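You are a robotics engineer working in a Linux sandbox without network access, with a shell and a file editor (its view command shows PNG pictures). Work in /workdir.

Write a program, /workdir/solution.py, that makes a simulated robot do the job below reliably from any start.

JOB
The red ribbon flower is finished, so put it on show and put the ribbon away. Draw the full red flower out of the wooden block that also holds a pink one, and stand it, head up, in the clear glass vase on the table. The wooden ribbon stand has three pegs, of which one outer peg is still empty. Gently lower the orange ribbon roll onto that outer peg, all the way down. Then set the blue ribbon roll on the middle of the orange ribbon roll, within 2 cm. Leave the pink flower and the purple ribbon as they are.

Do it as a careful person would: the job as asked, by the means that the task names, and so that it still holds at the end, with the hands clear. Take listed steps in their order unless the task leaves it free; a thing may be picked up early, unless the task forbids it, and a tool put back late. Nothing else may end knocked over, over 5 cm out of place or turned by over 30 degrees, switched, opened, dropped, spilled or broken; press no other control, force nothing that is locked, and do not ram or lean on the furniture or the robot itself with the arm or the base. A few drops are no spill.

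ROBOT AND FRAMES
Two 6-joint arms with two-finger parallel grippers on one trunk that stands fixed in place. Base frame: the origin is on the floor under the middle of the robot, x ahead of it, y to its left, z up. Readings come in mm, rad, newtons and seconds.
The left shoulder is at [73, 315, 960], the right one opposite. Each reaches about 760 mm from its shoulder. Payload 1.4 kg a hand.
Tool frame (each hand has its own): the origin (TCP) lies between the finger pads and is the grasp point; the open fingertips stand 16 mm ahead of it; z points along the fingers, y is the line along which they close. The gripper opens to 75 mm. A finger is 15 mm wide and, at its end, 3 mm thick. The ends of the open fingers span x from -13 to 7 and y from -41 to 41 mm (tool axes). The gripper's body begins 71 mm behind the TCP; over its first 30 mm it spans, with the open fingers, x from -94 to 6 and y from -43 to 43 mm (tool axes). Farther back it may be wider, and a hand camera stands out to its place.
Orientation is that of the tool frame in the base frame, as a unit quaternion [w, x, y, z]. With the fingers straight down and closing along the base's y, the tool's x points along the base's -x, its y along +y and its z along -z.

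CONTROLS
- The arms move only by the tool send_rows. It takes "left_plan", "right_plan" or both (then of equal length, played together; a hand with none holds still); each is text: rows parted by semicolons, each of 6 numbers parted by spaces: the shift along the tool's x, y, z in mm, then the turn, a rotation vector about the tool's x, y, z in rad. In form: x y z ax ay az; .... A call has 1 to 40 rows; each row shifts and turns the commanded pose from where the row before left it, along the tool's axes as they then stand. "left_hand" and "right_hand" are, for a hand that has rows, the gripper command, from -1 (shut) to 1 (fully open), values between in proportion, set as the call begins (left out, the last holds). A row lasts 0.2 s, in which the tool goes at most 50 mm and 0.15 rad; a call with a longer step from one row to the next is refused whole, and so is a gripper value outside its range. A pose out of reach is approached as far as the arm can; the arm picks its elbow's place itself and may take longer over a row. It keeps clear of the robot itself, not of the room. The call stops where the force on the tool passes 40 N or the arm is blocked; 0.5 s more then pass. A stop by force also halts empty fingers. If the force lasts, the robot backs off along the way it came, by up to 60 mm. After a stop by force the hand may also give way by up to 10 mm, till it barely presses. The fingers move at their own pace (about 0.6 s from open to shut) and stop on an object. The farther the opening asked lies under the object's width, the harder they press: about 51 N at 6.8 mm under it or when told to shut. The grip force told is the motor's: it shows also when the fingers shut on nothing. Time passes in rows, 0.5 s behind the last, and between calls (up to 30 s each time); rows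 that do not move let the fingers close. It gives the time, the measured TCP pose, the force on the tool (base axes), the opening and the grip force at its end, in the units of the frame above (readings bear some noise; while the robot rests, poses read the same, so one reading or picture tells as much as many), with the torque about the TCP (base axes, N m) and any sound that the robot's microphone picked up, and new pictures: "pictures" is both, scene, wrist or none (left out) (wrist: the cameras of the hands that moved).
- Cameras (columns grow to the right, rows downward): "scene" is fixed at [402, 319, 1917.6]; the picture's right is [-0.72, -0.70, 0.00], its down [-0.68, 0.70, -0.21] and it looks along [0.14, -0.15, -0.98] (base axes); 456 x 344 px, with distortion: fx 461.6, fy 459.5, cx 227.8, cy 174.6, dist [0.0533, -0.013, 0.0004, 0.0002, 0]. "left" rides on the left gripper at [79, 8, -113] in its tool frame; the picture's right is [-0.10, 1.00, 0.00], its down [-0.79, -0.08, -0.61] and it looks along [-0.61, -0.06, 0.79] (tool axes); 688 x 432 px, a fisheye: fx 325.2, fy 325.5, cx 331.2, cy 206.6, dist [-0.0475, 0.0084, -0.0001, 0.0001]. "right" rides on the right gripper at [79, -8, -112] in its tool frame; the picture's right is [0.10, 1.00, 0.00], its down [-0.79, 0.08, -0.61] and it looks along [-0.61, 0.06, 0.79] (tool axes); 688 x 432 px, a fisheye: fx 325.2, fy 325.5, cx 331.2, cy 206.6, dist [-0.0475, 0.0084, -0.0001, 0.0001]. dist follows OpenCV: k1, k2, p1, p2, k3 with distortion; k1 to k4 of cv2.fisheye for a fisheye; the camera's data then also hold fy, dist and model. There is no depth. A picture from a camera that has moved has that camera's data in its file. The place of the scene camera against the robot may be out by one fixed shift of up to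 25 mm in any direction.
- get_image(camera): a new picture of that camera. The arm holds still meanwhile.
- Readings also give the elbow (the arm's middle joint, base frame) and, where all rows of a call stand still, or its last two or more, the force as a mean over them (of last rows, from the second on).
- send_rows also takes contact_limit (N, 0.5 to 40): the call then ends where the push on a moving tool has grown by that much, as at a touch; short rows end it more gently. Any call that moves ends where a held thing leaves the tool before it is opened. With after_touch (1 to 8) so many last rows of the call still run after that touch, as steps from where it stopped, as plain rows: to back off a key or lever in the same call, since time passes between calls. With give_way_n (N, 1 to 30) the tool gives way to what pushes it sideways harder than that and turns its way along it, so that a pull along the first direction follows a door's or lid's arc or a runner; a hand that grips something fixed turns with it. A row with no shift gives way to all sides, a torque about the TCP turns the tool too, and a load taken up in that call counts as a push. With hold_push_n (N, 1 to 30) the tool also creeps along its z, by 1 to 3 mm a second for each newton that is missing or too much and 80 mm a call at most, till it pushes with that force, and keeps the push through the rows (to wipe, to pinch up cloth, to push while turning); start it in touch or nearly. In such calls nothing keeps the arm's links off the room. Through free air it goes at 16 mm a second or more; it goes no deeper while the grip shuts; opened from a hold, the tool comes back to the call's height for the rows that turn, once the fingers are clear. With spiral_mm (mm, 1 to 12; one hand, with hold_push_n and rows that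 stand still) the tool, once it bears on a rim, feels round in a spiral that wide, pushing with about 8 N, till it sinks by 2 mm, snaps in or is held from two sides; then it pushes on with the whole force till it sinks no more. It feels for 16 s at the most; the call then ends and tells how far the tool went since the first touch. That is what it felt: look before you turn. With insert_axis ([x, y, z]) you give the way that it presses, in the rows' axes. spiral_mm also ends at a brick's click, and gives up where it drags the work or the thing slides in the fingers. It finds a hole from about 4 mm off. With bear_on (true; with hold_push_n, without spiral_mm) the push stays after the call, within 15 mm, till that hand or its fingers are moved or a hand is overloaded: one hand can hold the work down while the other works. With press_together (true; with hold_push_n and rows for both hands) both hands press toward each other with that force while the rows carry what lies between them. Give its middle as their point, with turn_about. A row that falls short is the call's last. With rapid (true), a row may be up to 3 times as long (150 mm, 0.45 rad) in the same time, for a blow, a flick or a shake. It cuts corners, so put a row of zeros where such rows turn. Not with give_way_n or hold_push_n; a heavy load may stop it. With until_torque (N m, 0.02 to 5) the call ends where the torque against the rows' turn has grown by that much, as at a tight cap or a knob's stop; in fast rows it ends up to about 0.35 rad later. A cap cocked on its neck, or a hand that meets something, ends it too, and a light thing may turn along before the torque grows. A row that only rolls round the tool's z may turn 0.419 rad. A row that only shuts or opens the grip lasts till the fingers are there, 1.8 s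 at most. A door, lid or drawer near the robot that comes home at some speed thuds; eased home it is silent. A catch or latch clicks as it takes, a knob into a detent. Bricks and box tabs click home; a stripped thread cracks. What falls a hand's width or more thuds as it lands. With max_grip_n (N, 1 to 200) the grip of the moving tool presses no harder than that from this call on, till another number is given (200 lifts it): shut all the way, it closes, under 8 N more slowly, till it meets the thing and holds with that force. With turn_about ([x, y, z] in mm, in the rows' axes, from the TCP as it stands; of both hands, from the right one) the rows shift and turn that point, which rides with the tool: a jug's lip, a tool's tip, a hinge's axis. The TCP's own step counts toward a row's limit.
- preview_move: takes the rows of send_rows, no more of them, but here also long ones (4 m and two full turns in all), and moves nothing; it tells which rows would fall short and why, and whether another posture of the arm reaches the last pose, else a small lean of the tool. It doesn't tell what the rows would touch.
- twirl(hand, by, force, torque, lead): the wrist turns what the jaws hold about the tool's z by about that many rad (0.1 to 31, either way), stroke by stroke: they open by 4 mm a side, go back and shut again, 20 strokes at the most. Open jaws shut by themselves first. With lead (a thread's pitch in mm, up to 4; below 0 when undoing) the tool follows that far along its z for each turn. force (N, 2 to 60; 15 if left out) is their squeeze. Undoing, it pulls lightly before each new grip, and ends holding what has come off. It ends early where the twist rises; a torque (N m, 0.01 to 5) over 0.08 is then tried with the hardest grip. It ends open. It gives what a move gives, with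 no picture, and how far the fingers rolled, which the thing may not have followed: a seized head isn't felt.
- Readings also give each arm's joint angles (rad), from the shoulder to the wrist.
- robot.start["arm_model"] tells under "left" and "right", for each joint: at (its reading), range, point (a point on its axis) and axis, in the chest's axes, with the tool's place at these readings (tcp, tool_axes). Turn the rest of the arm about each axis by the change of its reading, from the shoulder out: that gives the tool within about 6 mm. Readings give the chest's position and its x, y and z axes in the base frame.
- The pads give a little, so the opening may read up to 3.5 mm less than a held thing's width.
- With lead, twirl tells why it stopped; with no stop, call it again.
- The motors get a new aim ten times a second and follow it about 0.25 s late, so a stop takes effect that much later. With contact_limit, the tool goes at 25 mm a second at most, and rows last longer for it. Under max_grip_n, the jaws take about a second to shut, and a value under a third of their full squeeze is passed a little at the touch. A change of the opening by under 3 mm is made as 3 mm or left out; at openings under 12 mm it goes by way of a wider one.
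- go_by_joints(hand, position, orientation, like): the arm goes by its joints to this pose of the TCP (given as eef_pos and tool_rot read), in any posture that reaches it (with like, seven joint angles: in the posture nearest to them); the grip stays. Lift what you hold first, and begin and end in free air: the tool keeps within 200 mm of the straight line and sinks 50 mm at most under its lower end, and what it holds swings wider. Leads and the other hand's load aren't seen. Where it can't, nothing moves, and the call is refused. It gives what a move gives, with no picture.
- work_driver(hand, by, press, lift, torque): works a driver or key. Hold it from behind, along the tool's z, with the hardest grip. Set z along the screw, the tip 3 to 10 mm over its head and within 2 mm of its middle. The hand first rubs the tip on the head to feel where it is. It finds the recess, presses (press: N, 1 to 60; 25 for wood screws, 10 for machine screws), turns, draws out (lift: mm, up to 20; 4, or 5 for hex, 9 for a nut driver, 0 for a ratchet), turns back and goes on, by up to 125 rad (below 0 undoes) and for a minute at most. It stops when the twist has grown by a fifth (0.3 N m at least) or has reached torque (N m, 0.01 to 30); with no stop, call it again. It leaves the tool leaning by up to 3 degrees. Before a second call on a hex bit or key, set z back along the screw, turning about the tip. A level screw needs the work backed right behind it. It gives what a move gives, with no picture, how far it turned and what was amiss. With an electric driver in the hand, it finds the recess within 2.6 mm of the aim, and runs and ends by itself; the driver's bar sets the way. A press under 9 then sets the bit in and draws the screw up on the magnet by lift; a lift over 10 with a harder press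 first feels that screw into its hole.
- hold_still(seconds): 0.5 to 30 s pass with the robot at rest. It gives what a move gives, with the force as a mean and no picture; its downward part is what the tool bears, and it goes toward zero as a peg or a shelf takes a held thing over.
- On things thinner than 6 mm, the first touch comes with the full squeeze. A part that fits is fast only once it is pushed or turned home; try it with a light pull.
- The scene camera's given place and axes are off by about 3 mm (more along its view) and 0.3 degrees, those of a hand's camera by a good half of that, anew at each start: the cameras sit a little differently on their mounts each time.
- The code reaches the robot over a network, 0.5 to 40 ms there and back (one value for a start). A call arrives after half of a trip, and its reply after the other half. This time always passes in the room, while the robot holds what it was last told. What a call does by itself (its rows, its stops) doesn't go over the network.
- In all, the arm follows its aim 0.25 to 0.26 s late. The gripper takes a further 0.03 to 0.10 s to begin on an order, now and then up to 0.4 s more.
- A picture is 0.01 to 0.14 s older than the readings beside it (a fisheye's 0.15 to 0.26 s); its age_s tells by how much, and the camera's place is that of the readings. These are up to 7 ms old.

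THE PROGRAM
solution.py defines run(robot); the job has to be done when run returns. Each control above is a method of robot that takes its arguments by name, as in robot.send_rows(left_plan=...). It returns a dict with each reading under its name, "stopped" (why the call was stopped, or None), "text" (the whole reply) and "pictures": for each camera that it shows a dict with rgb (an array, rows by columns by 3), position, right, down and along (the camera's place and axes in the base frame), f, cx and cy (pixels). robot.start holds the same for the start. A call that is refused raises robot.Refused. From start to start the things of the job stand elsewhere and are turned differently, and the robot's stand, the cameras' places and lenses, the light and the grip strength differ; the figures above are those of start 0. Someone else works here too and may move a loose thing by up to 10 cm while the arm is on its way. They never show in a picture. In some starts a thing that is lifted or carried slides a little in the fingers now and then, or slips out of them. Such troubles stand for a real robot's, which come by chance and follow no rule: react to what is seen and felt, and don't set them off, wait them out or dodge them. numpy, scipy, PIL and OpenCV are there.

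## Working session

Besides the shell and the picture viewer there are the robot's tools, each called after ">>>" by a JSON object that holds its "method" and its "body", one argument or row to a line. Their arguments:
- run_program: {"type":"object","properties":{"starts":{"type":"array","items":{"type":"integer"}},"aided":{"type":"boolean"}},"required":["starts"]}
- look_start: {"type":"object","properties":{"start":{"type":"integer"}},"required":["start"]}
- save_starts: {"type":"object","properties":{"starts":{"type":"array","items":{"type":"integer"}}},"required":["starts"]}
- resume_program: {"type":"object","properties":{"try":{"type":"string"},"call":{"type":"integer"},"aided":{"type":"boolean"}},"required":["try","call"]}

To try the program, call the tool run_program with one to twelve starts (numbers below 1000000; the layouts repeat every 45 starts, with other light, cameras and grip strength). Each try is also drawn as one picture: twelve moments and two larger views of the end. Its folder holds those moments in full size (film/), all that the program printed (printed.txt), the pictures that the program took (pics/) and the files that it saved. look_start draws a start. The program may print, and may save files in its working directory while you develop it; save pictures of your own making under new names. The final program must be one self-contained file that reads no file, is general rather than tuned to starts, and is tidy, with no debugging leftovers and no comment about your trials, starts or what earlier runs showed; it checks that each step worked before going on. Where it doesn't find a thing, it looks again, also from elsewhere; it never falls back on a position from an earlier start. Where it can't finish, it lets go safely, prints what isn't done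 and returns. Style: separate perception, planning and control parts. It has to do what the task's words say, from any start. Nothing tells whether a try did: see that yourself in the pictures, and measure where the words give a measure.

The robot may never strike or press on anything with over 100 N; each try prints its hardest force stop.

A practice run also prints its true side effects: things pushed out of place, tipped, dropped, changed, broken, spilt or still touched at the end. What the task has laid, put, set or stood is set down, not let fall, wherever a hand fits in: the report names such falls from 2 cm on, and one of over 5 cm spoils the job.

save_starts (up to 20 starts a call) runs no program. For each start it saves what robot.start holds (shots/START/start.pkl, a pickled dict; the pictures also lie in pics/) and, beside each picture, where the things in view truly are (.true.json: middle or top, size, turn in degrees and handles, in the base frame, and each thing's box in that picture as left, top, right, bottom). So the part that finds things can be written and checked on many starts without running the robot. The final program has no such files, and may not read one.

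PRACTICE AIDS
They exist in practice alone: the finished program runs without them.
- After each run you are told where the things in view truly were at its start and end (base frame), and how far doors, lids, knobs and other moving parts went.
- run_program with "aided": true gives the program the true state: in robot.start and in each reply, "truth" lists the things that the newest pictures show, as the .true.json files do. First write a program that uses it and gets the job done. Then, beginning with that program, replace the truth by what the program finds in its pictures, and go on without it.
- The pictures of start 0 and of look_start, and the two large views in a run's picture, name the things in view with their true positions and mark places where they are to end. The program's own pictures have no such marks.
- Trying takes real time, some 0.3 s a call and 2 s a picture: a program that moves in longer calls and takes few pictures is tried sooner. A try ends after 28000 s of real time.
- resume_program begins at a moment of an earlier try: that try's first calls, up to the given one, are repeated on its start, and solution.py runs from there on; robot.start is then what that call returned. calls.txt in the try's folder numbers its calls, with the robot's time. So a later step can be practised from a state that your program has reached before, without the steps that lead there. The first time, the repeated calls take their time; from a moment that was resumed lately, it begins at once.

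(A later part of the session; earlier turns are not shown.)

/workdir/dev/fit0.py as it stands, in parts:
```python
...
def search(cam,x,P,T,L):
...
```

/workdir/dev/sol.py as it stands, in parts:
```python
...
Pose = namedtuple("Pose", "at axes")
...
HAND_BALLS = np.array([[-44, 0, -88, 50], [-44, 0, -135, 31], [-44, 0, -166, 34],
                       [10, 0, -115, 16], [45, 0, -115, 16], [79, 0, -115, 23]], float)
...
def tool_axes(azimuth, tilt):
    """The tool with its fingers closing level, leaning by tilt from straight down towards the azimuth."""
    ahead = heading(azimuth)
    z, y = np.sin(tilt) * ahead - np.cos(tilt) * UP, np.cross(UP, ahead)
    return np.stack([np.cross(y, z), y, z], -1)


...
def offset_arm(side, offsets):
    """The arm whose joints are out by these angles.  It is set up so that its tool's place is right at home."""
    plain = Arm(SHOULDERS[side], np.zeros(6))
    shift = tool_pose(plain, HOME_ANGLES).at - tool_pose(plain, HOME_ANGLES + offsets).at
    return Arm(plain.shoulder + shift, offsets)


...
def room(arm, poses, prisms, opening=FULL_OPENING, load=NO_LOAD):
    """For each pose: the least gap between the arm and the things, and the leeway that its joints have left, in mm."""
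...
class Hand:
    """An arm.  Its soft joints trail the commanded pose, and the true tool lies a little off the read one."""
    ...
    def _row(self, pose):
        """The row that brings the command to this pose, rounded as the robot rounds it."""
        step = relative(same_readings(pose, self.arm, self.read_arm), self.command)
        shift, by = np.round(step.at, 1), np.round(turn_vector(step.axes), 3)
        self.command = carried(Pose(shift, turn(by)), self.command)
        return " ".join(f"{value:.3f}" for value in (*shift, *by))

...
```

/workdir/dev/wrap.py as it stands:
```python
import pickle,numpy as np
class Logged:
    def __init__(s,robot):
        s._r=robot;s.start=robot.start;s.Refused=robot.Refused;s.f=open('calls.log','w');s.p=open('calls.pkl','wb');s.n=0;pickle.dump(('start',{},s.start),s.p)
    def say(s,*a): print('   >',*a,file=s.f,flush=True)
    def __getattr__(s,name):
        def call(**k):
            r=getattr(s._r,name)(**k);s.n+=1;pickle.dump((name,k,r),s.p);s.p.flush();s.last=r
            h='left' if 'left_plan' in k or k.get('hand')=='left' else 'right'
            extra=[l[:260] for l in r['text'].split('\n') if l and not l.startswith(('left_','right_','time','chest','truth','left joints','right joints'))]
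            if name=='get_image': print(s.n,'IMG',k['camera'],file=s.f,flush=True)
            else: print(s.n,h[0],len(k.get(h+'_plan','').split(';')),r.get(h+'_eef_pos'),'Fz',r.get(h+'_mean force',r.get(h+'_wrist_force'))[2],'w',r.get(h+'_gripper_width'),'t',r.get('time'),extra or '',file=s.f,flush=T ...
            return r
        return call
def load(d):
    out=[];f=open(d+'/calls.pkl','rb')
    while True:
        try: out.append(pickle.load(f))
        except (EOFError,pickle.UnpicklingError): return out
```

```bash
cd /workdir; cat src/40_job.py
```

```text
# ----------------------------------------------------------------------------
# The job: what is known of the table, and the ways across it
# ----------------------------------------------------------------------------

PARKED = {side: Pose(np.array([230.0, 480.0 * sign, 1020.0]), tool_axes(sign * np.pi / 4, 0))
          for side, sign in (("left", 1), ("right", -1))}
CLEAR_OF_TABLE = 990.0
LOOKOUTS = [("right", (480, -300)), ("right", (480, -50)), ("left", (480, 130)), ("left", (500, 380))]


class Table:
    """Both arms and the places of the things."""

    def __init__(self, robot):
        self.robot = robot
        self.hands = {side: Hand(robot, side) for side in SHOULDERS}
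        self.things, self.taken_at, self.in_place = {}, {}, set()
        self.scene_shift = None

    @property
    def arms(self):
        return {side: hand.arm for side, hand in self.hands.items()}

    def clear_view(self):
        """Park the arms before anything is known of the table: straight up, with the fingers drawn in."""
        for hand in self.hands.values():
            hand.grip(15)
            hand.nudge(UP * max(CLEAR_OF_TABLE - hand.aim.at[2], 0), step=TRAVEL)
            hand.follow(sweep(hand.arm, hand.aim, PARKED[hand.side], TRAVEL))
            hand.grip(FULL_OPENING)

    def travel(self, hand, goal, without=()):
        for _ in range(3):
            path = route(hand.arm, hand.aim, goal, obstacles(self.things, without), TRAVEL, hand.opening, hand.load)
            if hand.follow(path):
                return
            if hand.reply["stopped"]:
                raise Trouble(f"the {hand.side} arm was stopped on its way: {hand.reply['stopped']}")
            if np.linalg.norm(hand.pose.at - goal.at) < 20:
                return
        raise Trouble(f"the {hand.side} arm does not get there")

    def park(self, but=None):
        for side, hand in self.hands.items():
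            if hand is not but and np.linalg.norm(hand.aim.at - PARKED[side].at) > 30:
                self.travel(hand, PARKED[side])

    def look_at(self, hand, target, distance, dips, azimuth):
        self.travel(hand, plan_look(hand.arm, target, distance, dips, azimuth, obstacles(self.things), hand.load))
        return hand.look()

    def scene(self):
        """The scene camera's view, with the arms out of its way."""
        self.park()
        view = View(self.robot.get_image(camera="scene")["pictures"]["scene"])
        if self.scene_shift is not None:
            view.origin = view.origin + self.scene_shift
        return view

    def look_from(self, side, spot, names):
        """Those of the named things that a hand's camera shows round this spot."""
        hand, target = self.hands[side], at_height(spot, TABLE_Z)
        self.park(but=hand)
        seen = survey(self.look_at(hand, target, 380, (65, 55, 45), bearing(hand.arm, target)))
        return {name: seen[name] for name in names & set(seen) if level_distance(position(seen[name]), target) < 240}

    def look_round(self, *needed):
        """Find these things afresh: with the scene camera, else with the hands' cameras from above."""
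        missing, held = set(needed), {hand.holding for hand in self.hands.values()}
        for lookout in [None, None] + LOOKOUTS:
            found = survey(self.scene()) if lookout is None else self.look_from(*lookout, missing)
            self.things.update({name: found[name] for name in set(found) - self.in_place - held})
            missing -= set(found)
            if not missing:
                return
        raise Trouble("cannot find: " + ", ".join(sorted(missing)))

    def measured(self, name, pose):
        """Note a pose that a hand's camera showed; the first one tells how far the scene camera is out."""
        by = at_height(pose.at - self.things[name].at, 0)
        if self.scene_shift is None and np.linalg.norm(by) < 40:
            self.scene_shift = by
            self.things.update({other: shifted(place, by) for other, place in self.things.items()})
        self.things[name] = on_table(pose)

    def take(self, hand, name, load, grip):
        hand.holding, hand.load = name, load
        self.taken_at[name] = grip
        del self.things[name]

    def holder(self, name):
        return next((hand for hand in self.hands.values() if hand.holding == name), None)


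# ----------------------------------------------------------------------------
# The job: the flower
# ----------------------------------------------------------------------------

def locate_stem(table, hand):
    """Two points of the red flower's stem, found over the block's hole."""
    things = table.things
    target = (things["red"] + things["block"].at) / 2 + UP * BLOCK_HEIGHT
    view = table.look_at(hand, target, 290, (17, 22, 28, 35), plan_stem_grip(hand.arm, things).azimuth)
    block = fit_near(view, things["block"], block_outline, 22)
    if block.support < 0.5:
        raise Trouble("the block is not where it was")
    block = hand.level(view, block, 0.008, things["block"].axes[:, 0])
    to_hole = block.axes[:, 0] * HOLE_PITCH * np.sign(block.axes[:, 0] @ (things["red"] - things["pink"]))
    hole = block.at + to_hole
    stem = find_stem(view, hole + UP * (BLOCK_HEIGHT + 5), hole + UP * STEM_LENGTH, 13)
    if stem is None:
        raise Trouble("the red flower's stem is not seen")
    table.measured("block", block)
    things.update(red=at_height(stem[1], TABLE_Z), pink=at_height(block.at - to_hole, TABLE_Z))
    return stem


def holds_flower(hand):
    """Whether the fingers feel the stem and the camera sees it hanging from them."""
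    ends = (hand.pose.at + hand.pose.axes @ [down, 0, STEM_AHEAD] for down in (15, 70))
    return hand.width > 0.3 and find_stem(hand.look(), *ends, 8) is not None


def draw_flower(table, hand):
    """Take the stem so that it comes upright in its hole, and draw it out."""
    low, high = locate_stem(table, hand)
    plan = plan_stem_grip(hand.arm, table.things)

    def approach(share):
        in_hole = low - (high - low) * 20 / (high - low)[2]
        point = at_height(in_hole, TABLE_Z + FOOT_HEIGHT + STEM_GRIP)
        return station(point, plan.azimuth, plan.tilt, STEM_AHEAD + STEM_APPROACH * share, 0, plan.swerve * share)

    hand.grip(STEM_OPENING)
    table.travel(hand, approach(1))
    try:
        hand.settle(approach(1), 4)
        for share, tolerance in ((0.45, 2.5), (0.15, 1.5), (0, 1.2), (-0.14, 1.5), (-0.26, 1.5)):
            stem = find_stem(hand.look(), low, high, 22 + 50 * max(share, 0))
            if stem is None:
                raise Trouble("the red flower's stem is not where it was")
            low, high = stem
            hand.settle(approach(share), tolerance)
            if share <= 0:
                hand.grip(0)
                if holds_flower(hand):
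                    break
                hand.grip(STEM_OPENING)
        else:
            raise Trouble("the fingers do not meet the stem")
        hand.nudge(UP * (STEM_DRAW + 10), step=SLOW)
        if not holds_flower(hand):
            raise Trouble("the fingers lost the stem")
    except Trouble:
        hand.grip(STEM_OPENING)
        hand.nudge(approach(1).at - approach(0).at)
        raise
    table.take(hand, "red", flower_load(), approach(0))


def locate_rim(table, hand, tilt):
    """The middle of the vase's rim, seen from above."""
    for attempt in range(3):
        if attempt:
            table.look_round("vase")
        guess = table.things["vase"]
        azimuth = plan_vase_entry(hand.arm, tilt, table.things).azimuth
        view = table.look_at(hand, guess + UP * VASE_HEIGHT, 240, (45, 40, 35, 30, 27, 24), azimuth)
        found = find_vase(view, guess, 130)
        vase = fit_near(view, Pose(guess if found is None else found, np.eye(3)), rim_outline, 8)
        if vase.support > 0.5:
            vase = hand.level(view, vase, 0.025)
            rim = vase.at + vase.axes[:, 2] * VASE_HEIGHT
            table.things["vase"] = at_height(rim, TABLE_Z)
            return rim
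    raise Trouble("the vase is not seen")


def stand_flower(table, hand):
    """Lower the flower, leaning away from the hand, till it stands on the vase's floor."""
    def entry(up):
        return station(rim, azimuth, tilt, -VASE_AHEAD - 0.1 * up, up)

    tilt, rim = np.arccos(-table.taken_at["red"].axes[2, 2]) - VASE_LEAN, None
    for _ in range(4):
        last_rim, rim = rim, locate_rim(table, hand, tilt)
        azimuth = plan_vase_entry(hand.arm, tilt, table.things).azimuth
        table.travel(hand, entry(VASE_HOVER))
        hand.settle(entry(VASE_HOVER), 5)
        if not holds_flower(hand):
            raise Trouble("the flower has slipped out of the fingers")
        if any(hand.nudge(entry(24).at - hand.pose.at, step=SLOW, contact_limit=9) for _ in range(2)):
            seen = find_glass(hand.look(), rim)
            if seen is not None or (last_rim is not None and level_distance(last_rim, rim) < 8):
                rim = rim if seen is None else seen
                break
        hand.nudge(entry(VASE_HOVER + 20).at - hand.pose.at)
    else:
        raise Trouble("the stem does not go into the vase")
    hand.settle(entry(14), 3, step=SLOW)
    for _ in range(3):
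        if hand.pose.at[2] > rim[2] + 4:
            hand.nudge(0.8 * (entry(2).at - hand.pose.at), step=2)
    hand.release(20)
    hand.nudge(UP * (max(hand.lag, 0) + 12), step=8)
    hand.nudge(UP * 5 - hand.pose.axes[:, 2] * 70)
    table.things["red"] = table.things["vase"] + heading(azimuth) * LEANING_HEAD[0]


def flower_is_in_vase(table):
    """The scene camera tells whether the head is by the vase, and a hand's camera whether it is above the rim."""
    things = table.things
    head = find_head_over_vase(table.scene(), things["vase"])
    if head is None:
        return False
    things["red"] = head
    hand = min(table.hands.values(), key=lambda hand: level_distance(hand.arm.shoulder, head))
    view = table.look_at(hand, head + UP * LEANING_HEAD[1], 300, (10, 18, 26), bearing(hand.arm, head))
    return find_head_over_vase(view, things["vase"]) is not None


def show_flower(table):
    """Bring the red flower from the block to the vase, or go on from where the last try ended."""
    hand = table.holder("red")
    if hand is None:
        if "red" in table.taken_at and flower_is_in_vase(table):
            return
        table.look_round("red", "pink", "block", "vase")
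        hand = table.hands[plan_flower(table.arms, table.things)]
        table.park(but=hand)
        draw_flower(table, hand)
    stand_flower(table, hand)
    if find_head_over_vase(hand.look(), table.things["vase"]) is None:
        raise Trouble("the flower is not seen standing in the vase")


# ----------------------------------------------------------------------------
# The job: the rolls
# ----------------------------------------------------------------------------

ROLL_FORCE = 20
ALL_ROUND = np.radians(np.arange(0, 360, 40))
# Where the hole is tried, in mm ahead and to the left of where it is seen, when the roll comes to rest on the peg.
PEG_SEARCH = [(0, 0), (0, 0), (-2, 0), (2, 0), (-4, 0), (4, 0), (-1, 1.7), (-1, -1.7), (1, 1.7), (1, -1.7)]


def rolls_under(name):
    return 1 if name == "blue" else 0


def resting_place(name):
    """Of the roll's underside, in the stand's frame."""
    return np.array([-PEG_PITCH, 0, STAND_HEIGHT + rolls_under(name) * ROLLS["orange"].height])


def see_stand(table, hand, view, name, spread, facing=None):
    """The stand's pose in this view, or None."""
    stand = fit_near(view, table.things["stand"], lambda eye: stand_outline(eye, rolls_under(name)), spread)
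    if stand.support < 0.35 or (spread and not purple_is_in_place(view, stand)):
        return None
    stand = hand.level(view, stand, 0.008, facing)
    table.measured("stand", stand)
    return stand


def locate_stand(table, hand, name, tilt):
    """Look at the stand from near where the hand will be; returns that view."""
    for attempt in range(3):
        if attempt:
            table.look_round("stand")
        azimuth = plan_threading(hand.arm, tilt, name, table.things).azimuth
        view = table.look_at(hand, peg_foot(table.things["stand"], -0.6) + UP * 25, 270, (38, 32, 26), azimuth)
        if see_stand(table, hand, view, name, 20, table.things["stand"].axes[:, 0]):
            return view
    raise Trouble("the ribbon stand is not seen")


def see_roll(table, hand, view, name, guess=None):
    """The pose of the roll, which lies flat on the table or, after a slip, on the stand."""
    fits = [] if guess is None else [fit_roll(view, name, guess, (0,))]
    if not fits or fits[0].support < 0.55:
        at = find_roll(view, name, near=table.things[name], span=160)
        fits += [] if at is None else [fit_roll(view, name, Pose(at, np.eye(3)), ALL_ROUND)]
    roll = max(fits, key=lambda fit: fit.support, default=None)
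    if roll is None or roll.support < 0.4:
        raise Trouble(f"the {name} roll is not seen lying flat where it was")
    if roll.at[2] < TABLE_Z + STAND_HEIGHT / 2:
        roll = hand.level(view, roll, 0.02)
    table.things[name] = roll.at
    return roll


def pick_roll(table, hand, name, tilt):
    """Take the roll by its sides and lift it; returns its pose in the tool's frame."""
    def approach(back, up):
        return station(roll.at + UP * ROLL_GRIP, azimuth, tilt, ROLL_AHEAD + back, up)

    azimuth = plan_roll_grip(hand.arm, tilt, name, table.things).azimuth
    hand.grip(FULL_OPENING)
    roll = see_roll(table, hand, table.look_at(hand, table.things[name] + UP * 12, 220, (42, 35, 28), azimuth), name)
    for _ in range(4):
        planned_for = roll.at
        azimuth = plan_roll_grip(hand.arm, tilt, name, table.things, roll).azimuth
        table.travel(hand, approach(12, 50))
        for back, up, tolerance in ((4, 28, 3), (0, 11, 2), (0, 0, 1.3)):
            roll = see_roll(table, hand, hand.look(), name, roll)
            if level_distance(roll.at, planned_for) > 20:
                break
            hand.settle(approach(back, up), tolerance, step=8)
        else:
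            break
    else:
        raise Trouble(f"the {name} roll does not stay in place")
    hand.grip(0, ROLL_FORCE)
    grip, held = hand.pose, relative(roll, hand.pose)
    if holds_roll(hand, name):
        hand.nudge(UP * 55, step=8)
    if not holds_roll(hand, name):
        hand.grip(FULL_OPENING)
        raise Trouble(f"the fingers do not hold the {name} roll")
    table.take(hand, name, roll_load(tilt), grip)
    return see_held_roll(hand, hand.look(), name, Pose(held.at * [1, 0, 1], held.axes))


def holds_roll(hand, name):
    return abs(hand.width - 2 * ROLLS[name].radius) < 7


def see_held_roll(hand, view, name, held, on_peg=False):
    """The roll's pose in the tool's frame.  On the peg it cannot have gone far, even if it shows badly."""
    if not holds_roll(hand, name):
        raise Trouble(f"the {name} roll has slipped out of the fingers")
    roll = fit_held_roll(view, name, carried(held, hand.pose), hand.pose.axes[:, 1])
    if roll.support > 0.42:
        return relative(roll, hand.pose)
    if on_peg:
        return held
    raise Trouble(f"the {name} roll is not seen well in the fingers")


class Threading:
    """Brings a held roll down its peg, steered by pictures that show both."""

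    def __init__(self, table, hand, name, held):
        self.table, self.hand, self.name, self.held = table, hand, name, held
        self.stand = table.things["stand"]

    def measure(self, spread=0):
        """Look; False if the stand is not seen."""
        view = self.hand.look()
        stand = see_stand(self.table, self.hand, view, self.name, spread)
        self.held = see_held_roll(self.hand, view, self.name, self.held, self.height < PEG_TOP - 15)
        self.stand = stand or self.stand
        return stand is not None

    @property
    def height(self):
        """Of the roll's underside over the table."""
        return relative(carried(self.held, self.hand.pose), self.stand).at[2]

    def errors(self, offset=(0, 0)):
        """The level shift and the turn that bring the roll's hole in line with the peg."""
        roll, left = carried(self.held, self.hand.pose), self.hand.pose.axes[:, 1]
        on_axis = peg_foot(self.stand) + self.stand.axes[:, 2] * (self.height - STAND_HEIGHT)
        shift = on_axis - roll.at + offset[0] * np.cross(left, UP) + offset[1] * left
        return at_height(shift, 0), np.cross(roll.axes[:, 2], self.stand.axes[:, 2])

    def come_over_peg(self, tilt):
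        for _ in range(3):
            azimuth = plan_threading(self.hand.arm, tilt, self.name, self.table.things).azimuth
            axes = tool_axes(azimuth, tilt)
            axes = turn(np.cross(axes @ self.held.axes[:, 2], UP)) @ axes
            top = at_height(peg_foot(self.table.things["stand"]), TABLE_Z + PEG_TOP + HOVER)
            self.table.travel(self.hand, Pose(top - axes @ self.held.at, axes))
            if self.measure(12):
                return
            locate_stand(self.table, self.hand, self.name, tilt)
        raise Trouble("the peg is not seen under the roll")

    def line_up(self, offset):
        """Bring the roll to just over the peg's top, with its hole in line."""
        for attempt in range(8):
            gap, (shift, by) = self.height - PEG_TOP, self.errors(offset)
            askew = np.linalg.norm(by) > 0.025
            if np.linalg.norm(shift) < 0.55 + 0.1 * attempt and 2 < gap < 10 and not (askew and attempt < 3):
                return
            self.hand.hop(0.9 * shift + UP * (6 - gap), by * 0.8 * askew)
            self.measure()

    def slide_down(self, offset):
        """Lower the roll along the peg till it rests; False if it is held up on the way, as the tool's lag tells."""
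        free_lag = self.hand.lag
        for _ in range(30):
            before, (shift, by), pressed = self.height, self.errors(offset), self.hand.lag - free_lag
            left = before - resting_place(self.name)[2]
            if left < 0.8 or (left < 4 and pressed > 4):
                return True
            if pressed > (3.5 if before > PEG_TOP - 1.5 else 9):
                break
            down = min(left - 3, 6 if before > PEG_TOP - 4 else 12) if left > 6 else min(left + 0.5, 3)
            self.hand.nudge(0.5 * shift - UP * down, by * 0.5 * (np.linalg.norm(by) > 0.035), 3)
            self.measure()
            if before - self.height > 0.75 * down:
                free_lag = max(free_lag, self.hand.lag)
        return False

    def lift_off(self):
        self.hand.nudge(UP * (PEG_TOP + HOVER + 6 - self.height + max(self.hand.lag, 0)), step=8)

    def run(self, tilt):
        self.come_over_peg(tilt)
        try:
            for offset in PEG_SEARCH:
                self.line_up(offset)
                if self.slide_down(offset):
                    return
                self.lift_off()
                self.measure(8)
        except Trouble:
            self.lift_off()
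            raise
        raise Trouble(f"the {self.name} roll does not go down the peg")


def rests_on_peg(view, name, stand):
    expected = carried(Pose(resting_place(name), np.eye(3)), stand)
    seen = fit_roll(view, name, expected, ALL_ROUND)
    return seen.support > 0.35 and np.linalg.norm(seen.at - expected.at) < 7


def put_roll_away(table, name):
    """Bring a roll down the free outer peg, unless it is there already."""
    table.look_round(name, *{"stand"} - set(table.things))
    side, tilt = plan_roll(table.arms, name, table.things)
    hand = table.hands[side]
    table.park(but=hand)
    view = locate_stand(table, hand, name, tilt)
    if level_distance(table.things[name], peg_foot(table.things["stand"])) > 25:
        threading = Threading(table, hand, name, pick_roll(table, hand, name, tilt))
        threading.run(tilt)
        hand.release(FULL_OPENING)
        hand.nudge(UP * 25 - hand.pose.axes[:, 2] * 45)
        view = hand.look()
        see_stand(table, hand, view, name, 0)
    if not rests_on_peg(view, name, table.things["stand"]):
        raise Trouble(f"the {name} roll is not seen resting on the peg")


# ----------------------------------------------------------------------------
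# The job: its steps, and what happens when one goes wrong
# ----------------------------------------------------------------------------

TRIES = 4


def set_down(table, hand):
    """Put a roll back where it was taken from, or lay the flower on a free spot."""
    if hand.width > 0.3:
        spot = plan_lay_down(hand.arm, table.things) if hand.holding == "red" else table.taken_at[hand.holding]
        table.travel(hand, Pose(spot.at + UP * 50, spot.axes))
        hand.touch_down(spot.at[2])
        hand.release(FULL_OPENING)
        hand.nudge(UP * 60)
    else:
        hand.release(FULL_OPENING)


def free_hands(table, keep=None):
    for hand in table.hands.values():
        if hand.holding and (hand.holding != keep or hand.width <= 0.3):
            set_down(table, hand)


def succeeds(table, step, keep=None):
    """Try a step afresh till it works.  Between the tries, only the thing to keep stays in the hand."""
    for _ in range(TRIES):
        try:
            free_hands(table, keep)
            step(table)
            return True
        except Trouble as trouble:
            print("Trouble:", trouble)
            for hand in table.hands.values():
                if not hand.holding:
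                    hand.forget_offsets()
    return False


def run(robot):
    table = Table(robot)
    succeeds(table, Table.clear_view)
    if succeeds(table, show_flower, keep="red"):
        table.in_place |= {"red", "vase"}
    else:
        print("Not done: the red flower is not in the vase.")
    if not succeeds(table, partial(put_roll_away, name="orange")):
        print("Not done: the orange and the blue roll are not on the peg.")
    elif not succeeds(table, partial(put_roll_away, name="blue")):
        print("Not done: the blue roll is not on the orange one.")
    succeeds(table, Table.park)
```

```bash
cd /workdir; ls runs | tail -15; cat dev/lg.sh; ls runs/035_start4521; cat dev/hooks.py; grep -n -i "robot's body\|out of reach" -r runs/*/printed.txt | cut -c1-300 | head -30
```

```text
034_start49
034_start52
034_start54
035_start4501
035_start4508
035_start4510
035_start4512
035_start4513
035_start4515
035_start4516
035_start4518
035_start4519
035_start4521
035_start4522
035_start4524
#!/bin/bash
# lg.sh run from_pattern nlines [skip]
sed -n "/$2/,\$p" /workdir/runs/$1/calls.log | grep -v -e IMG | tail -n +${4:-1} | head -$3 | cut -c1-${W:-140}
calls.log
calls.pkl
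calls.txt
film
film.png
pics
printed.txt
solution.py
import sol,numpy as np,traceback
from wrap import Logged
np.set_printoptions(precision=1,suppress=True,linewidth=200)
def install(say):
    D=np.degrees
    def show(x):
        if isinstance(x,sol.Fit): return 'at %s lean %s yaw %.0f sup %.2f'%(x.at,D(x.axes[:2,2]),D(np.arctan2(*x.axes[1::-1,0])),x.support)
        if isinstance(x,sol.Pose): return '%s yaw %.0f'%(x.at,D(np.arctan2(*x.axes[1::-1,0])))
        if isinstance(x,dict): return ' '.join(k+show(v) for k,v in x.items())
        return str(x)
    def wrap(o,n,pre=False):
        f=getattr(o,n)
        def g(*a,**k):
            if pre: say('==',n,*[x for x in a if isinstance(x,(str,tuple)) and not isinstance(x,sol.Pose)])
            r=f(*a,**k)
            if not pre: say(n,show(r))
            return r
        setattr(o,n,g)
    for n in 'survey fit_near fit_held_roll fit_roll find_stem find_glass find_head_over_vase rests_on_peg plan_flower plan_roll'.split(): wrap(sol,n)
    for n in 'draw_flower locate_rim stand_flower locate_stand pick_roll'.split(): wrap(sol,n,True)
    for n in 'come_over_peg line_up slide_down lift_off'.split(): wrap(sol.Threading,n,True)
    m=sol.Threading.measure
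    def measure(s,*a):
        r=m(s,*a);sh,by=s.errors();say('M h %.1f'%(s.height-sol.PEG_TOP),'shift',sh[:2],'by',D(by)[:2],'lag',s.hand.pose.at-s.hand.aim.at,'held',s.held.at);return r
    sol.Threading.measure=measure
    lv=sol.Hand.level
    def level(s,*a):
        r=lv(s,*a);say('offs',D(s.arm.offsets));return r
    sol.Hand.level=level
    ti=sol.Trouble.__init__
    def init(s,*a): say('TROUBLE',*a);Exception.__init__(s,*a)
    sol.Trouble.__init__=init
def run(robot):
    r=Logged(robot);install(r.say);import faults;faults.install(sol,r);faults.install_moves(sol,r);sol.run(r)
```

```bash
cd /workdir; grep -l -i "robot's body" runs/*/calls.log | head -20; grep -h -i "robot's body" runs/*/calls.log | cut -c1-420 | head -8; W=230 dev/lg.sh 035_start4521 pick_roll 40
```

```text
runs/035_start4521/calls.log
50 r 4 [309.0, -178.6, 807.7] Fz 1.3 w 74.8 t 90.7 ["right hand out of reach, approached as far as the arm can: row 1 (row 1: the arm would meet the robot's body; short by 3.0 mm and 0.0 rad)"]
52 r 5 [309.0, -179.1, 807.5] Fz 1.7 w 74.8 t 91.6 ["right hand out of reach, approached as far as the arm can: row 1 (row 1: the arm would meet the robot's body; short by 7.0 mm and 0.0 rad)"]
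66 r 4 [307.6, -176.6, 809.3] Fz 2.2 w 74.8 t 119.2 ["right hand out of reach, approached as far as the arm can: row 1 (row 1: the arm would meet the robot's body; short by 5.0 mm and 0.0 rad)"]
68 r 5 [307.5, -176.6, 809.3] Fz 1.7 w 74.8 t 120.1 ["right hand out of reach, approached as far as the arm can: row 1 (row 1: the arm would meet the robot's body; short by 7.0 mm and 0.0 rad)"]
83 r 4 [307.6, -180.3, 809.5] Fz 0.5 w 74.8 t 149.3 ["right hand out of reach, approached as far as the arm can: row 1 (row 1: the arm would meet the robot's body; short by 6.0 mm and 0.0 rad)"]
85 r 5 [307.5, -180.3, 809.5] Fz 0.9 w 74.8 t 150.3 ["right hand out of reach, approached as far as the arm can: row 1 (row 1: the arm would meet the robot's body; short by 8.0 mm and 0.0 rad)"]
107 r 4 [307.0, -177.2, 810.6] Fz 1.9 w 75.0 t 185.3 ["right hand out of reach, approached as far as the arm can: row 1 (row 1: the arm would meet the robot's body; short by 7.0 mm and 0.0 rad)"]
109 r 5 [307.0, -177.3, 810.5] Fz 2.2 w 75.0 t 186.2 ["right hand out of reach, approached as far as the arm can: row 1 (row 1: the arm would meet the robot's body; short by 8.0 mm and 0.0 rad)"]
   > == pick_roll orange
43 r 5 [420.4, -178.2, 919.4] Fz 1.59 w 74.8 t 83.6 
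44 r 5 [295.7, -194.3, 855.3] Fz 0.4 w 74.8 t 85.2 
   > fit_roll at [ 317.4 -177.2  761.9] lean [ 0.1 -0.3] yaw 78 sup 0.96
   > offs [ 0.5  0.  -0.3 -2.2 -2.4  1.3]
46 r 8 [297.5, -180.7, 829.3] Fz 0.0 w 74.8 t 88.0 
   > fit_roll at [ 316.8 -176.4  761. ] lean [0.2 0.5] yaw 81 sup 0.91
   > offs [ 0.5 -0.1 -0.4 -2.1 -2.3  1.3]
48 r 4 [308.0, -179.6, 811.2] Fz 2.2 w 74.8 t 89.6 
   > fit_roll at [ 317.8 -177.2  760.3] lean [0.1 0.3] yaw 80 sup 0.91
   > offs [ 0.6 -0.1 -0.4 -2.1 -2.3  1.4]
50 r 4 [309.0, -178.6, 807.7] Fz 1.3 w 74.8 t 90.7 ["right hand out of reach, approached as far as the arm can: row 1 (row 1: the arm would meet the robot's body; short by 3.0 mm and 0.0 rad)"]
   > fit_roll at [ 316.2 -177.3  758.4] lean [0.5 0.6] yaw 80 sup 0.91
   > offs [ 0.6 -0.1 -0.4 -2.3 -2.3  1.5]
52 r 5 [309.0, -179.1, 807.5] Fz 1.7 w 74.8 t 91.6 ["right hand out of reach, approached as far as the arm can: row 1 (row 1: the arm would meet the robot's body; short by 7.0 mm and 0.0 rad)"]
53 r 5 [309.5, -179.1, 807.6] Fz 0.72 w 0.0 t 97.6 
54 r 5 [309.7, -179.1, 807.6] Fz 0.47 w 74.8 t 99.5 
   > TROUBLE the fingers do not hold the orange roll
55 r 13 [228.2, -478.6, 1018.6] Fz -1.9 w 74.8 t 102.7 
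   > survey orange[ 330. -172.  760.] blue[350. -54. 760.] vase[364. 166. 760.] pink[326. 278. 760.] purple[492.   6. 760.] stand[491.4 -78.6 760. ] yaw 90 block[412. 278. 760.] yaw -0 red[410. 200. 760.]
   > plan_roll ('right', np.float64(0.5934119456780721))
   > == locate_stand orange
57 r 15 [422.5, -177.9, 921.2] Fz 1.7 w 74.8 t 109.5 
   > fit_near at [469.8 -79.4 751.8] lean [ 2.9 -0.2] yaw 92 sup 0.84
   > offs [-0.2 -0.2 -0.2 -2.4 -1.7  0.7]
   > == pick_roll orange
59 r 5 [422.4, -177.9, 921.1] Fz 1.31 w 74.8 t 112.2 
60 r 5 [296.3, -194.0, 855.2] Fz -0.7 w 74.8 t 113.7 
   > fit_roll at [ 318.1 -174.7  760.7] lean [ 0.1 -0.9] yaw 79 sup 0.96
   > offs [-0.1 -0.3 -0.2 -2.3 -1.9  0.7]
62 r 8 [298.7, -180.4, 829.8] Fz 0.5 w 74.8 t 116.7 
   > fit_roll at [ 317.4 -175.2  760.3] lean [0.3 0.2] yaw 80 sup 0.90
   > offs [-0.  -0.3 -0.2 -2.2 -1.9  0.8]
64 r 4 [306.6, -177.5, 811.2] Fz 2.4 w 74.8 t 118.2 
   > fit_roll at [ 318.3 -176.3  759.9] lean [0.2 0.1] yaw 79 sup 0.90
   > offs [-0.  -0.4 -0.2 -2.3 -1.9  0.8]
66 r 4 [307.6, -176.6, 809.3] Fz 2.2 w 74.8 t 119.2 ["right hand out of reach, approached as far as the arm can: row 1 (row 1: the arm would meet the robot's body; short by 5.0 mm and 0.0 rad)"]
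   > fit_roll at [ 318.7 -176.   759.9] lean [0.1 0.1] yaw 79 sup 0.90
   > offs [-0.  -0.4 -0.2 -2.3 -1.9  0.8]
68 r 5 [307.5, -176.6, 809.3] Fz 1.7 w 74.8 t 120.1 ["right hand out of reach, approached as far as the arm can: row 1 (row 1: the arm would meet the robot's body; short by 7.0 mm and 0.0 rad)"]
```

```bash
cd /workdir; cat dev/devsol.py; cat dev/build.sh; cat > dev/t_body.py <<'EOF'
import sys; sys.path.insert(0,'/workdir/dev')
import numpy as np, pickle, sol
from sol import *
def run(robot):
    h=Hand(robot,'right'); out=[]
    start=h.command
    for z in (785,850,):
      for y in (-330,-250,-178,-110,-40,30):
        for tilt in (32,40,50):
            for az in (-40,-15,10,35,60,85):
                h.command=start
                ax=tool_axes(np.radians(az),np.radians(tilt))
                xs=np.arange(420,240,-5.)
                rows=[h._row(Pose(np.array([x,y,z]),ax)) for x in xs]
                try:
                    r=robot.preview_move(right_plan=';'.join(rows))
                    t=r['text']
                except robot.Refused as e: t='REF '+str(e)
                out.append((z,y,tilt,az,t))
                if len(out)<4: print(r.keys(),t)
    pickle.dump(out,open('body.pkl','wb'))
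EOF
cp dev/t_body.py solution.py
```

```text
import sys; sys.path.insert(0,'/workdir/dev')
import hooks
def run(robot): hooks.run(robot)
#!/bin/bash
cd /workdir && cat src/[0-9]*.py > dev/sol.py
```

>>> {"method": "run_program", "body": {
  "starts": [21],
  "aided": true
}}

```text
start 21: the program ran to its end; ended at 11 s after 216 calls; force stops 0; side effects: none; picture: runs/036_start21/film.png
truly, at the start (base frame, mm): finished flower middle [471.0, 280.0, 868.0], turned -90.0 degrees; glass vase middle [353.0, 169.0, 825.0], turned 131.0 degrees; ribbon roll middle [319.0, -178.0, 772.0], turned 65.0 degrees; third ribbon stand peg top [480.0, -165.0, 776.0], turned -90.0 degrees; ribbon roll middle [336.0, -55.0, 772.0], turned 60.0 degrees; glued petal middle [333.0, 303.0, 955.0], its own corners [[336.0, 292.0, 951.0], [345.0, 305.0, 965.0], [332.0, 315.0, 964.0], [323.0, 302.0, 950.0]], 78% lying open; finished flower middle [321.0, 280.0, 868.0], turned -90.0 degrees; glued petal middle [455.0, 306.0, 953.0], its own corners [[465.0, 303.0, 949.0], [458.0, 318.0, 962.0], [443.0, 311.0, 961.0], [450.0, 297.0, 948.0]], 86% lying open; glued petal middle [305.0, 306.0, 954.0], its own corners [[315.0, 303.0, 949.0], [308.0, 318.0, 962.0], [293.0, 311.0, 962.0], [300.0, 296.0, 949.0]], 84% lying open; glued petal middle [316.0, 300.0, 966.0], its own corners [[324.0, 297.0, 959.0], [323.0, 303.0, 979.0], [307.0, 303.0, 978.0], [308.0, 296.0, 958.0]], 42% lying open; glued petal middle [439.0, 284.0, 954.0], its own corners [[446.0, 291.0, 949.0], [431.0, 293.0, 963.0], [429.0, 277.0, 962.0], [445.0, 275.0, 949.0]], 83% lying open; glued petal middle [345.0, 276.0, 956.0], its own corners [[337.0, 269.0, 950.0], [352.0, 267.0, 965.0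], [354.0, 283.0, 966.0], [340.0, 285.0, 950.0]], 80% lying open; glued petal middle [336.0, 280.0, 967.0], its own corners [[333.0, 272.0, 959.0], [339.0, 272.0, 979.0], [338.0, 288.0, 979.0], [333.0, 288.0, 959.0]], 37% lying open; glued petal middle [466.0, 299.0, 966.0], its own corners [[475.0, 296.0, 959.0], [474.0, 302.0, 979.0], [457.0, 302.0, 978.0], [458.0, 296.0, 958.0]], 40% lying open; glued petal middle [483.0, 303.0, 956.0], its own corners [[486.0, 293.0, 951.0], [494.0, 305.0, 965.0], [480.0, 315.0, 965.0], [472.0, 303.0, 950.0]], 77% lying open; flower stand middle [400.0, 280.0, 785.0], turned -90.0 degrees
truly, at the end (base frame, mm): finished flower middle [471.0, 280.0, 868.0], turned -90.0 degrees; glass vase middle [353.0, 169.0, 825.0], turned 131.0 degrees; ribbon roll middle [319.0, -178.0, 772.0], turned 65.0 degrees; third ribbon stand peg top [480.0, -165.0, 776.0], turned -90.0 degrees; ribbon roll middle [336.0, -55.0, 772.0], turned 60.0 degrees; glued petal middle [333.0, 303.0, 955.0], its own corners [[336.0, 292.0, 951.0], [345.0, 305.0, 965.0], [332.0, 315.0, 964.0], [323.0, 302.0, 950.0]], 78% lying open; finished flower middle [321.0, 280.0, 868.0], turned -90.0 degrees; glued petal middle [455.0, 306.0, 953.0], its own corners [[465.0, 303.0, 949.0], [458.0, 318.0, 962.0], [443.0, 311.0, 961.0], [450.0, 297.0, 948.0]], 86% lying open; glued petal middle [305.0, 306.0, 954.0], its own corners [[315.0, 303.0, 949.0], [308.0, 318.0, 962.0], [293.0, 311.0, 962.0], [300.0, 296.0, 949.0]], 84% lying open; glued petal middle [316.0, 300.0, 966.0], its own corners [[324.0, 297.0, 959.0], [323.0, 303.0, 979.0], [307.0, 303.0, 978.0], [308.0, 296.0, 958.0]], 42% lying open; glued petal middle [439.0, 284.0, 954.0], its own corners [[446.0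, 291.0, 949.0], [431.0, 293.0, 963.0], [429.0, 277.0, 962.0], [445.0, 275.0, 949.0]], 83% lying open; glued petal middle [345.0, 276.0, 956.0], its own corners [[337.0, 269.0, 950.0], [352.0, 267.0, 965.0], [354.0, 283.0, 966.0], [340.0, 285.0, 950.0]], 80% lying open; glued petal middle [336.0, 280.0, 967.0], its own corners [[333.0, 272.0, 959.0], [339.0, 272.0, 979.0], [338.0, 288.0, 979.0], [333.0, 288.0, 959.0]], 37% lying open; glued petal middle [466.0, 299.0, 966.0], its own corners [[475.0, 296.0, 959.0], [474.0, 302.0, 979.0], [457.0, 302.0, 978.0], [458.0, 296.0, 958.0]], 40% lying open; glued petal middle [483.0, 303.0, 956.0], its own corners [[486.0, 293.0, 951.0], [494.0, 305.0, 965.0], [480.0, 315.0, 965.0], [472.0, 303.0, 950.0]], 77% lying open; flower stand middle [400.0, 280.0, 785.0], turned -90.0 degrees
dict_keys(['stopped', 'text', 'right hand would fall short', 'truth', 'pictures']) right hand would fall short: row 28, 29, 30, 31, 32, 33, 34, 35, 36 (row 28: the arm would meet the robot's body; short by 7.0 mm and 0.0 rad; no clear posture reaches the last pose from here; it does with the tool turned by [0.175, 0.192, 0.0] rad about the base axes)
dict_keys(['stopped', 'text', 'right hand would fall short', 'truth', 'pictures']) right hand would fall short: row 23, 24, 25, 26, 27, 28, 29, 30, 31, 32, 33, 34, 35, 36 (row 23: the arm would meet the robot's body; short by 3.0 mm and 0.0 rad; no clear posture reaches the last pose from here; it does with the tool turned by [0.07, 0.244, 0.0] rad about the base axes)
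dict_keys(['stopped', 'text', 'right hand would fall short', 'truth', 'pictures']) right hand would fall short: row 23, 24, 25, 26, 27, 28, 29, 30, 31, 32, 33, 34, 35, 36 (row 23: the arm would meet the robot's body; short by 4.0 mm and 0.0 rad; no clear posture reaches the last pose from here; it does with the tool turned by [-0.052, 0.262, 0.0] rad about the base axes)
```

```bash
cd /workdir; cp dev/devsol.py solution.py; cat > dev/t_body_an.py <<'EOF'
import sys; sys.path.insert(0,'/workdir/dev')
import pickle,re,numpy as np
from sol import *
out=pickle.load(open('/workdir/runs/036_start21/body.pkl','rb'))
xs=np.arange(420,240,-5.)
arm=offset_arm('right',np.zeros(6))
for z,y,tilt,az,t in out:
    m=re.search(r"\(row (\d+): ([^;]*); short by ([\d.]+)",t)
    if not m: print(z,y,tilt,az,'ok',t[:60]); continue
    x=xs[int(m[1])-1]+float(m[3])
    ax=tool_axes(np.radians(az),np.radians(tilt)); p=np.array([x,y,z])
    c=p+HAND_BALLS[:,:3]@ax.T
    g,l=room(arm,Pose(p[None],ax[None]),[])
    print(z,y,tilt,az,'row',m[1],m[2][-18:],'x %.0f'%x,'cam',c[-1].round(),'wrist',c[2].round(),'gap %.0f lee %.0f'%(g[0],l[0]))
EOF
python dev/t_body_an.py | head -110
```

```text
785 -330 32 -40 row 28 t the robot's body x 292 cam [ 194. -248.  841.] wrist [ 253. -297.  949.] gap 33 lee -3
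785 -330 32 -15 row 23 t the robot's body x 313 cam [ 189. -297.  841.] wrist [ 264. -317.  949.] gap 33 lee -1
785 -330 32 10 row 23 t the robot's body x 314 cam [ 188. -352.  841.] wrist [ 264. -339.  949.] gap 33 lee 3
785 -330 32 35 row 28 t the robot's body x 288 cam [ 183. -403.  841.] wrist [ 247. -359.  949.] gap 33 lee 4
785 -330 32 60 ok every row is in reach
785 -330 32 85 ok every row is in reach
785 -330 40 -40 row 27 t the robot's body x 297 cam [ 194. -244.  822.] wrist [ 241. -283.  940.] gap 34 lee -19
785 -330 40 -15 row 22 t the robot's body x 319 cam [ 189. -295.  822.] wrist [ 248. -311.  940.] gap 34 lee -23
785 -330 40 10 row 22 t the robot's body x 320 cam [ 188. -353.  822.] wrist [ 248. -343.  940.] gap 34 lee -18
785 -330 40 35 row 28 t the robot's body x 293 cam [ 183. -407.  822.] wrist [ 233. -372.  940.] gap 34 lee -8
785 -330 40 60 ok every row is in reach
785 -330 40 85 row 34 s at the shoulder) x 261 cam [ 249. -464.  822.] wrist [ 255. -403.  940.] gap 34 lee -5
785 -330 50 -40 row 26 t the robot's body x 298 cam [ 192. -241.  798.] wrist [ 222. -266.  925.] gap 15 lee -41
785 -330 50 -15 row 22 t the robot's body x 322 cam [ 188. -294.  798.] wrist [ 226. -304.  925.] gap 15 lee -52
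785 -330 50 10 row 22 t the robot's body x 321 cam [ 184. -354.  798.] wrist [ 224. -347.  925.] gap 15 lee -47
785 -330 50 35 row 27 t the robot's body x 296 cam [ 182. -410.  798.] wrist [ 215. -387.  925.] gap 15 lee -23
785 -330 50 60 ok every row is in reach
785 -330 50 85 row 16 s at the shoulder) x 350 cam [ 338. -468.  798.] wrist [ 341. -429.  925.] gap 15 lee -5
785 -250 32 -40 row 28 t the robot's body x 292 cam [ 194. -168.  841.] wrist [ 253. -217.  949.] gap 33 lee 20
785 -250 32 -15 row 23 t the robot's body x 313 cam [ 189. -217.  841.] wrist [ 264. -237.  949.] gap 33 lee 10
785 -250 32 10 row 23 t the robot's body x 314 cam [ 188. -272.  841.] wrist [ 264. -259.  949.] gap 33 lee 2
785 -250 32 35 row 28 t the robot's body x 288 cam [ 183. -323.  841.] wrist [ 247. -279.  949.] gap 33 lee -11
785 -250 32 60 ok every row is in reach
785 -250 32 85 ok every row is in reach
785 -250 40 -40 row 27 t the robot's body x 297 cam [ 194. -164.  822.] wrist [ 241. -203.  940.] gap 34 lee 13
785 -250 40 -15 row 22 t the robot's body x 319 cam [ 189. -215.  822.] wrist [ 248. -231.  940.] gap 34 lee -9
785 -250 40 10 row 22 t the robot's body x 320 cam [ 188. -273.  822.] wrist [ 248. -263.  940.] gap 34 lee -21
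785 -250 40 35 row 28 t the robot's body x 292 cam [ 182. -327.  822.] wrist [ 232. -292.  940.] gap 34 lee -31
785 -250 40 60 ok every row is in reach
785 -250 40 85 ok every row is in reach
785 -250 50 -40 row 26 t the robot's body x 298 cam [ 192. -161.  798.] wrist [ 222. -186.  925.] gap 15 lee 4
785 -250 50 -15 row 22 t the robot's body x 322 cam [ 188. -214.  798.] wrist [ 226. -224.  925.] gap 15 lee -33
785 -250 50 10 row 22 t the robot's body x 321 cam [ 184. -274.  798.] wrist [ 224. -267.  925.] gap 15 lee -52
785 -250 50 35 row 27 t the robot's body x 296 cam [ 182. -330.  798.] wrist [ 215. -307.  925.] gap 15 lee -56
785 -250 50 60 ok every row is in reach
785 -250 50 85 ok every row is in reach
785 -178 32 -40 row 28 t the robot's body x 292 cam [194. -96. 841.] wrist [ 253. -145.  949.] gap 33 lee 60
785 -178 32 -15 row 23 t the robot's body x 313 cam [ 189. -145.  841.] wrist [ 264. -165.  949.] gap 33 lee 41
785 -178 32 10 row 23 t the robot's body x 314 cam [ 188. -200.  841.] wrist [ 264. -187.  949.] gap 33 lee 23
785 -178 32 35 row 28 t the robot's body x 288 cam [ 183. -251.  841.] wrist [ 247. -207.  949.] gap 33 lee 2
785 -178 32 60 ok every row is in reach
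785 -178 32 85 ok every row is in reach
785 -178 40 -40 row 27 t the robot's body x 297 cam [194. -92. 822.] wrist [ 241. -131.  940.] gap 34 lee 60
785 -178 40 -15 row 22 t the robot's body x 319 cam [ 189. -143.  822.] wrist [ 248. -159.  940.] gap 34 lee 26
785 -178 40 10 row 22 t the robot's body x 320 cam [ 188. -201.  822.] wrist [ 248. -191.  940.] gap 34 lee 1
785 -178 40 35 row 28 t the robot's body x 293 cam [ 183. -255.  822.] wrist [ 233. -220.  940.] gap 34 lee -21
785 -178 40 60 ok every row is in reach
785 -178 40 85 ok every row is in reach
785 -178 50 -40 row 26 t the robot's body x 298 cam [192. -89. 798.] wrist [ 222. -114.  925.] gap 15 lee 61
785 -178 50 -15 row 22 t the robot's body x 322 cam [ 188. -142.  798.] wrist [ 226. -152.  925.] gap 15 lee 7
785 -178 50 10 row 22 t the robot's body x 321 cam [ 184. -202.  798.] wrist [ 224. -195.  925.] gap 15 lee -29
785 -178 50 35 row 27 t the robot's body x 296 cam [ 182. -258.  798.] wrist [ 215. -235.  925.] gap 15 lee -50
785 -178 50 60 row 36 s at the shoulder) x 252 cam [ 183. -298.  798.] wrist [ 203. -264.  925.] gap 15 lee -58
785 -178 50 85 ok every row is in reach
785 -110 32 -40 row 28 t the robot's body x 292 cam [194. -28. 841.] wrist [253. -77. 949.] gap 33 lee 100
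785 -110 32 -15 row 23 t the robot's body x 314 cam [190. -77. 841.] wrist [265. -97. 949.] gap 33 lee 83
785 -110 32 10 row 23 t the robot's body x 313 cam [ 187. -132.  841.] wrist [ 263. -119.  949.] gap 33 lee 57
785 -110 32 35 row 28 t the robot's body x 288 cam [ 183. -183.  841.] wrist [ 247. -139.  949.] gap 33 lee 32
785 -110 32 60 ok every row is in reach
785 -110 32 85 ok every row is in reach
785 -110 40 -40 row 27 t the robot's body x 297 cam [194. -24. 822.] wrist [241. -63. 940.] gap 34 lee 84
785 -110 40 -15 row 22 t the robot's body x 319 cam [189. -75. 822.] wrist [248. -91. 940.] gap 34 lee 71
785 -110 40 10 row 22 t the robot's body x 320 cam [ 188. -133.  822.] wrist [ 248. -123.  940.] gap 34 lee 37
785 -110 40 35 row 28 t the robot's body x 292 cam [ 182. -187.  822.] wrist [ 232. -152.  940.] gap 34 lee 7
785 -110 40 60 ok every row is in reach
785 -110 40 85 ok every row is in reach
785 -110 50 -40 row 26 t the robot's body x 298 cam [192. -21. 798.] wrist [222. -46. 925.] gap 15 lee 56
785 -110 50 -15 row 22 t the robot's body x 322 cam [188. -74. 798.] wrist [226. -84. 925.] gap 15 lee 57
785 -110 50 10 row 22 t the robot's body x 321 cam [ 184. -134.  798.] wrist [ 224. -127.  925.] gap 15 lee 10
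785 -110 50 35 row 27 t the robot's body x 296 cam [ 182. -190.  798.] wrist [ 215. -167.  925.] gap 15 lee -22
785 -110 50 60 ok every row is in reach
785 -110 50 85 ok every row is in reach
785 -40 32 -40 row 28 t the robot's body x 292 cam [194.  42. 841.] wrist [253.  -7. 949.] gap 33 lee 69
785 -40 32 -15 row 23 t the robot's body x 314 cam [190.  -7. 841.] wrist [265. -27. 949.] gap 33 lee 136
785 -40 32 10 row 23 t the robot's body x 313 cam [187. -62. 841.] wrist [263. -49. 949.] gap 33 lee 104
785 -40 32 35 row 28 t the robot's body x 288 cam [ 183. -113.  841.] wrist [247. -69. 949.] gap 33 lee 75
785 -40 32 60 ok every row is in reach
785 -40 32 85 ok every row is in reach
785 -40 40 -40 row 27 t the robot's body x 297 cam [194.  46. 822.] wrist [241.   7. 940.] gap 34 lee 53
785 -40 40 -15 row 22 t the robot's body x 319 cam [189.  -5. 822.] wrist [248. -21. 940.] gap 34 lee 127
785 -40 40 10 row 22 t the robot's body x 319 cam [187. -63. 822.] wrist [247. -53. 940.] gap 34 lee 84
785 -40 40 35 row 28 t the robot's body x 292 cam [ 182. -117.  822.] wrist [232. -82. 940.] gap 34 lee 49
785 -40 40 60 ok every row is in reach
785 -40 40 85 ok every row is in reach
785 -40 50 -40 row 26 t the robot's body x 298 cam [192.  49. 798.] wrist [222.  24. 925.] gap 15 lee 25
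785 -40 50 -15 row 22 t the robot's body x 322 cam [188.  -4. 798.] wrist [226. -14. 925.] gap 15 lee 117
785 -40 50 10 row 22 t the robot's body x 321 cam [184. -64. 798.] wrist [224. -57. 925.] gap 15 lee 59
785 -40 50 35 row 27 t the robot's body x 296 cam [ 182. -120.  798.] wrist [215. -97. 925.] gap 15 lee 20
785 -40 50 60 ok every row is in reach
785 -40 50 85 ok every row is in reach
785 30 32 -40 row 28 t the robot's body x 292 cam [194. 112. 841.] wrist [253.  63. 949.] gap 33 lee 47
785 30 32 -15 row 23 t the robot's body x 314 cam [190.  63. 841.] wrist [265.  43. 949.] gap 33 lee 160
785 30 32 10 row 23 t the robot's body x 314 cam [188.   8. 841.] wrist [264.  21. 949.] gap 33 lee 162
785 30 32 35 row 28 t the robot's body x 288 cam [183. -43. 841.] wrist [247.   1. 949.] gap 33 lee 127
785 30 32 60 ok every row is in reach
785 30 32 85 ok every row is in reach
785 30 40 -40 row 27 t the robot's body x 297 cam [194. 116. 822.] wrist [241.  77. 940.] gap 34 lee 31
785 30 40 -15 row 22 t the robot's body x 320 cam [190.  65. 822.] wrist [249.  49. 940.] gap 34 lee 156
785 30 40 10 row 22 t the robot's body x 319 cam [187.   7. 822.] wrist [247.  17. 940.] gap 34 lee 141
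785 30 40 35 row 28 t the robot's body x 293 cam [183. -47. 822.] wrist [233. -12. 940.] gap 34 lee 101
785 30 40 60 ok every row is in reach
785 30 40 85 ok every row is in reach
785 30 50 -40 row 26 t the robot's body x 298 cam [192. 119. 798.] wrist [222.  94. 925.] gap 15 lee 4
785 30 50 -15 row 22 t the robot's body x 322 cam [188.  66. 798.] wrist [226.  56. 925.] gap 15 lee 135
785 30 50 10 row 22 t the robot's body x 321 cam [184.   6. 798.] wrist [224.  13. 925.] gap 15 lee 117
785 30 50 35 row 27 t the robot's body x 296 cam [182. -50. 798.] wrist [215. -27. 925.] gap 15 lee 71
785 30 50 60 ok every row is in reach
785 30 50 85 ok every row is in reach
850 -330 32 -40 ok every row is in reach
850 -330 32 -15 row 34 t the robot's body x 258 cam [ 134. -297.  906.] wrist [ 209. -317. 1014.] gap -4 lee -6
```

```bash
cd /workdir; python dev/t_body_an.py | grep '^850' | grep -v "ok every" | awk '$2==-330||$2==-178||$2==30'
```

```text
850 -330 32 -15 row 34 t the robot's body x 258 cam [ 134. -297.  906.] wrist [ 209. -317. 1014.] gap -4 lee -6
850 -330 40 -15 row 34 t the robot's body x 260 cam [ 130. -295.  887.] wrist [ 189. -311. 1005.] gap -8 lee -28
850 -330 40 10 row 35 t the robot's body x 255 cam [ 123. -353.  887.] wrist [ 183. -343. 1005.] gap -15 lee -25
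850 -330 40 85 row 34 s at the shoulder) x 261 cam [ 249. -464.  887.] wrist [ 255. -403. 1005.] gap 76 lee -5
850 -330 50 -40 row 26 t the robot's body x 299 cam [ 193. -241.  863.] wrist [ 223. -266.  990.] gap 55 lee -15
850 -330 50 -15 row 22 t the robot's body x 322 cam [ 188. -294.  863.] wrist [ 226. -304.  990.] gap 50 lee -29
850 -330 50 10 row 22 t the robot's body x 321 cam [ 184. -354.  863.] wrist [ 224. -347.  990.] gap 46 lee -24
850 -330 50 35 row 27 t the robot's body x 295 cam [ 181. -410.  863.] wrist [ 214. -387.  990.] gap 43 lee 0
850 -330 50 85 row 16 s at the shoulder) x 350 cam [ 338. -468.  863.] wrist [ 341. -429.  990.] gap 80 lee -5
850 -178 50 -40 row 26 t the robot's body x 299 cam [193. -89. 863.] wrist [ 223. -114.  990.] gap 55 lee 78
850 -178 50 -15 row 22 t the robot's body x 322 cam [ 188. -142.  863.] wrist [ 226. -152.  990.] gap 50 lee 25
850 -178 50 10 row 22 t the robot's body x 321 cam [ 184. -202.  863.] wrist [ 224. -195.  990.] gap 46 lee -10
850 -178 50 35 row 27 t the robot's body x 295 cam [ 181. -258.  863.] wrist [ 214. -235.  990.] gap 43 lee -29
850 30 50 -40 row 26 t the robot's body x 299 cam [193. 119. 863.] wrist [223.  94. 990.] gap 55 lee 5
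850 30 50 -15 row 22 t the robot's body x 322 cam [188.  66. 863.] wrist [226.  56. 990.] gap 50 lee 135
850 30 50 10 row 22 t the robot's body x 321 cam [184.   6. 863.] wrist [224.  13. 990.] gap 46 lee 129
850 30 50 35 row 27 t the robot's body x 295 cam [181. -50. 863.] wrist [214. -27. 990.] gap 43 lee 82
```

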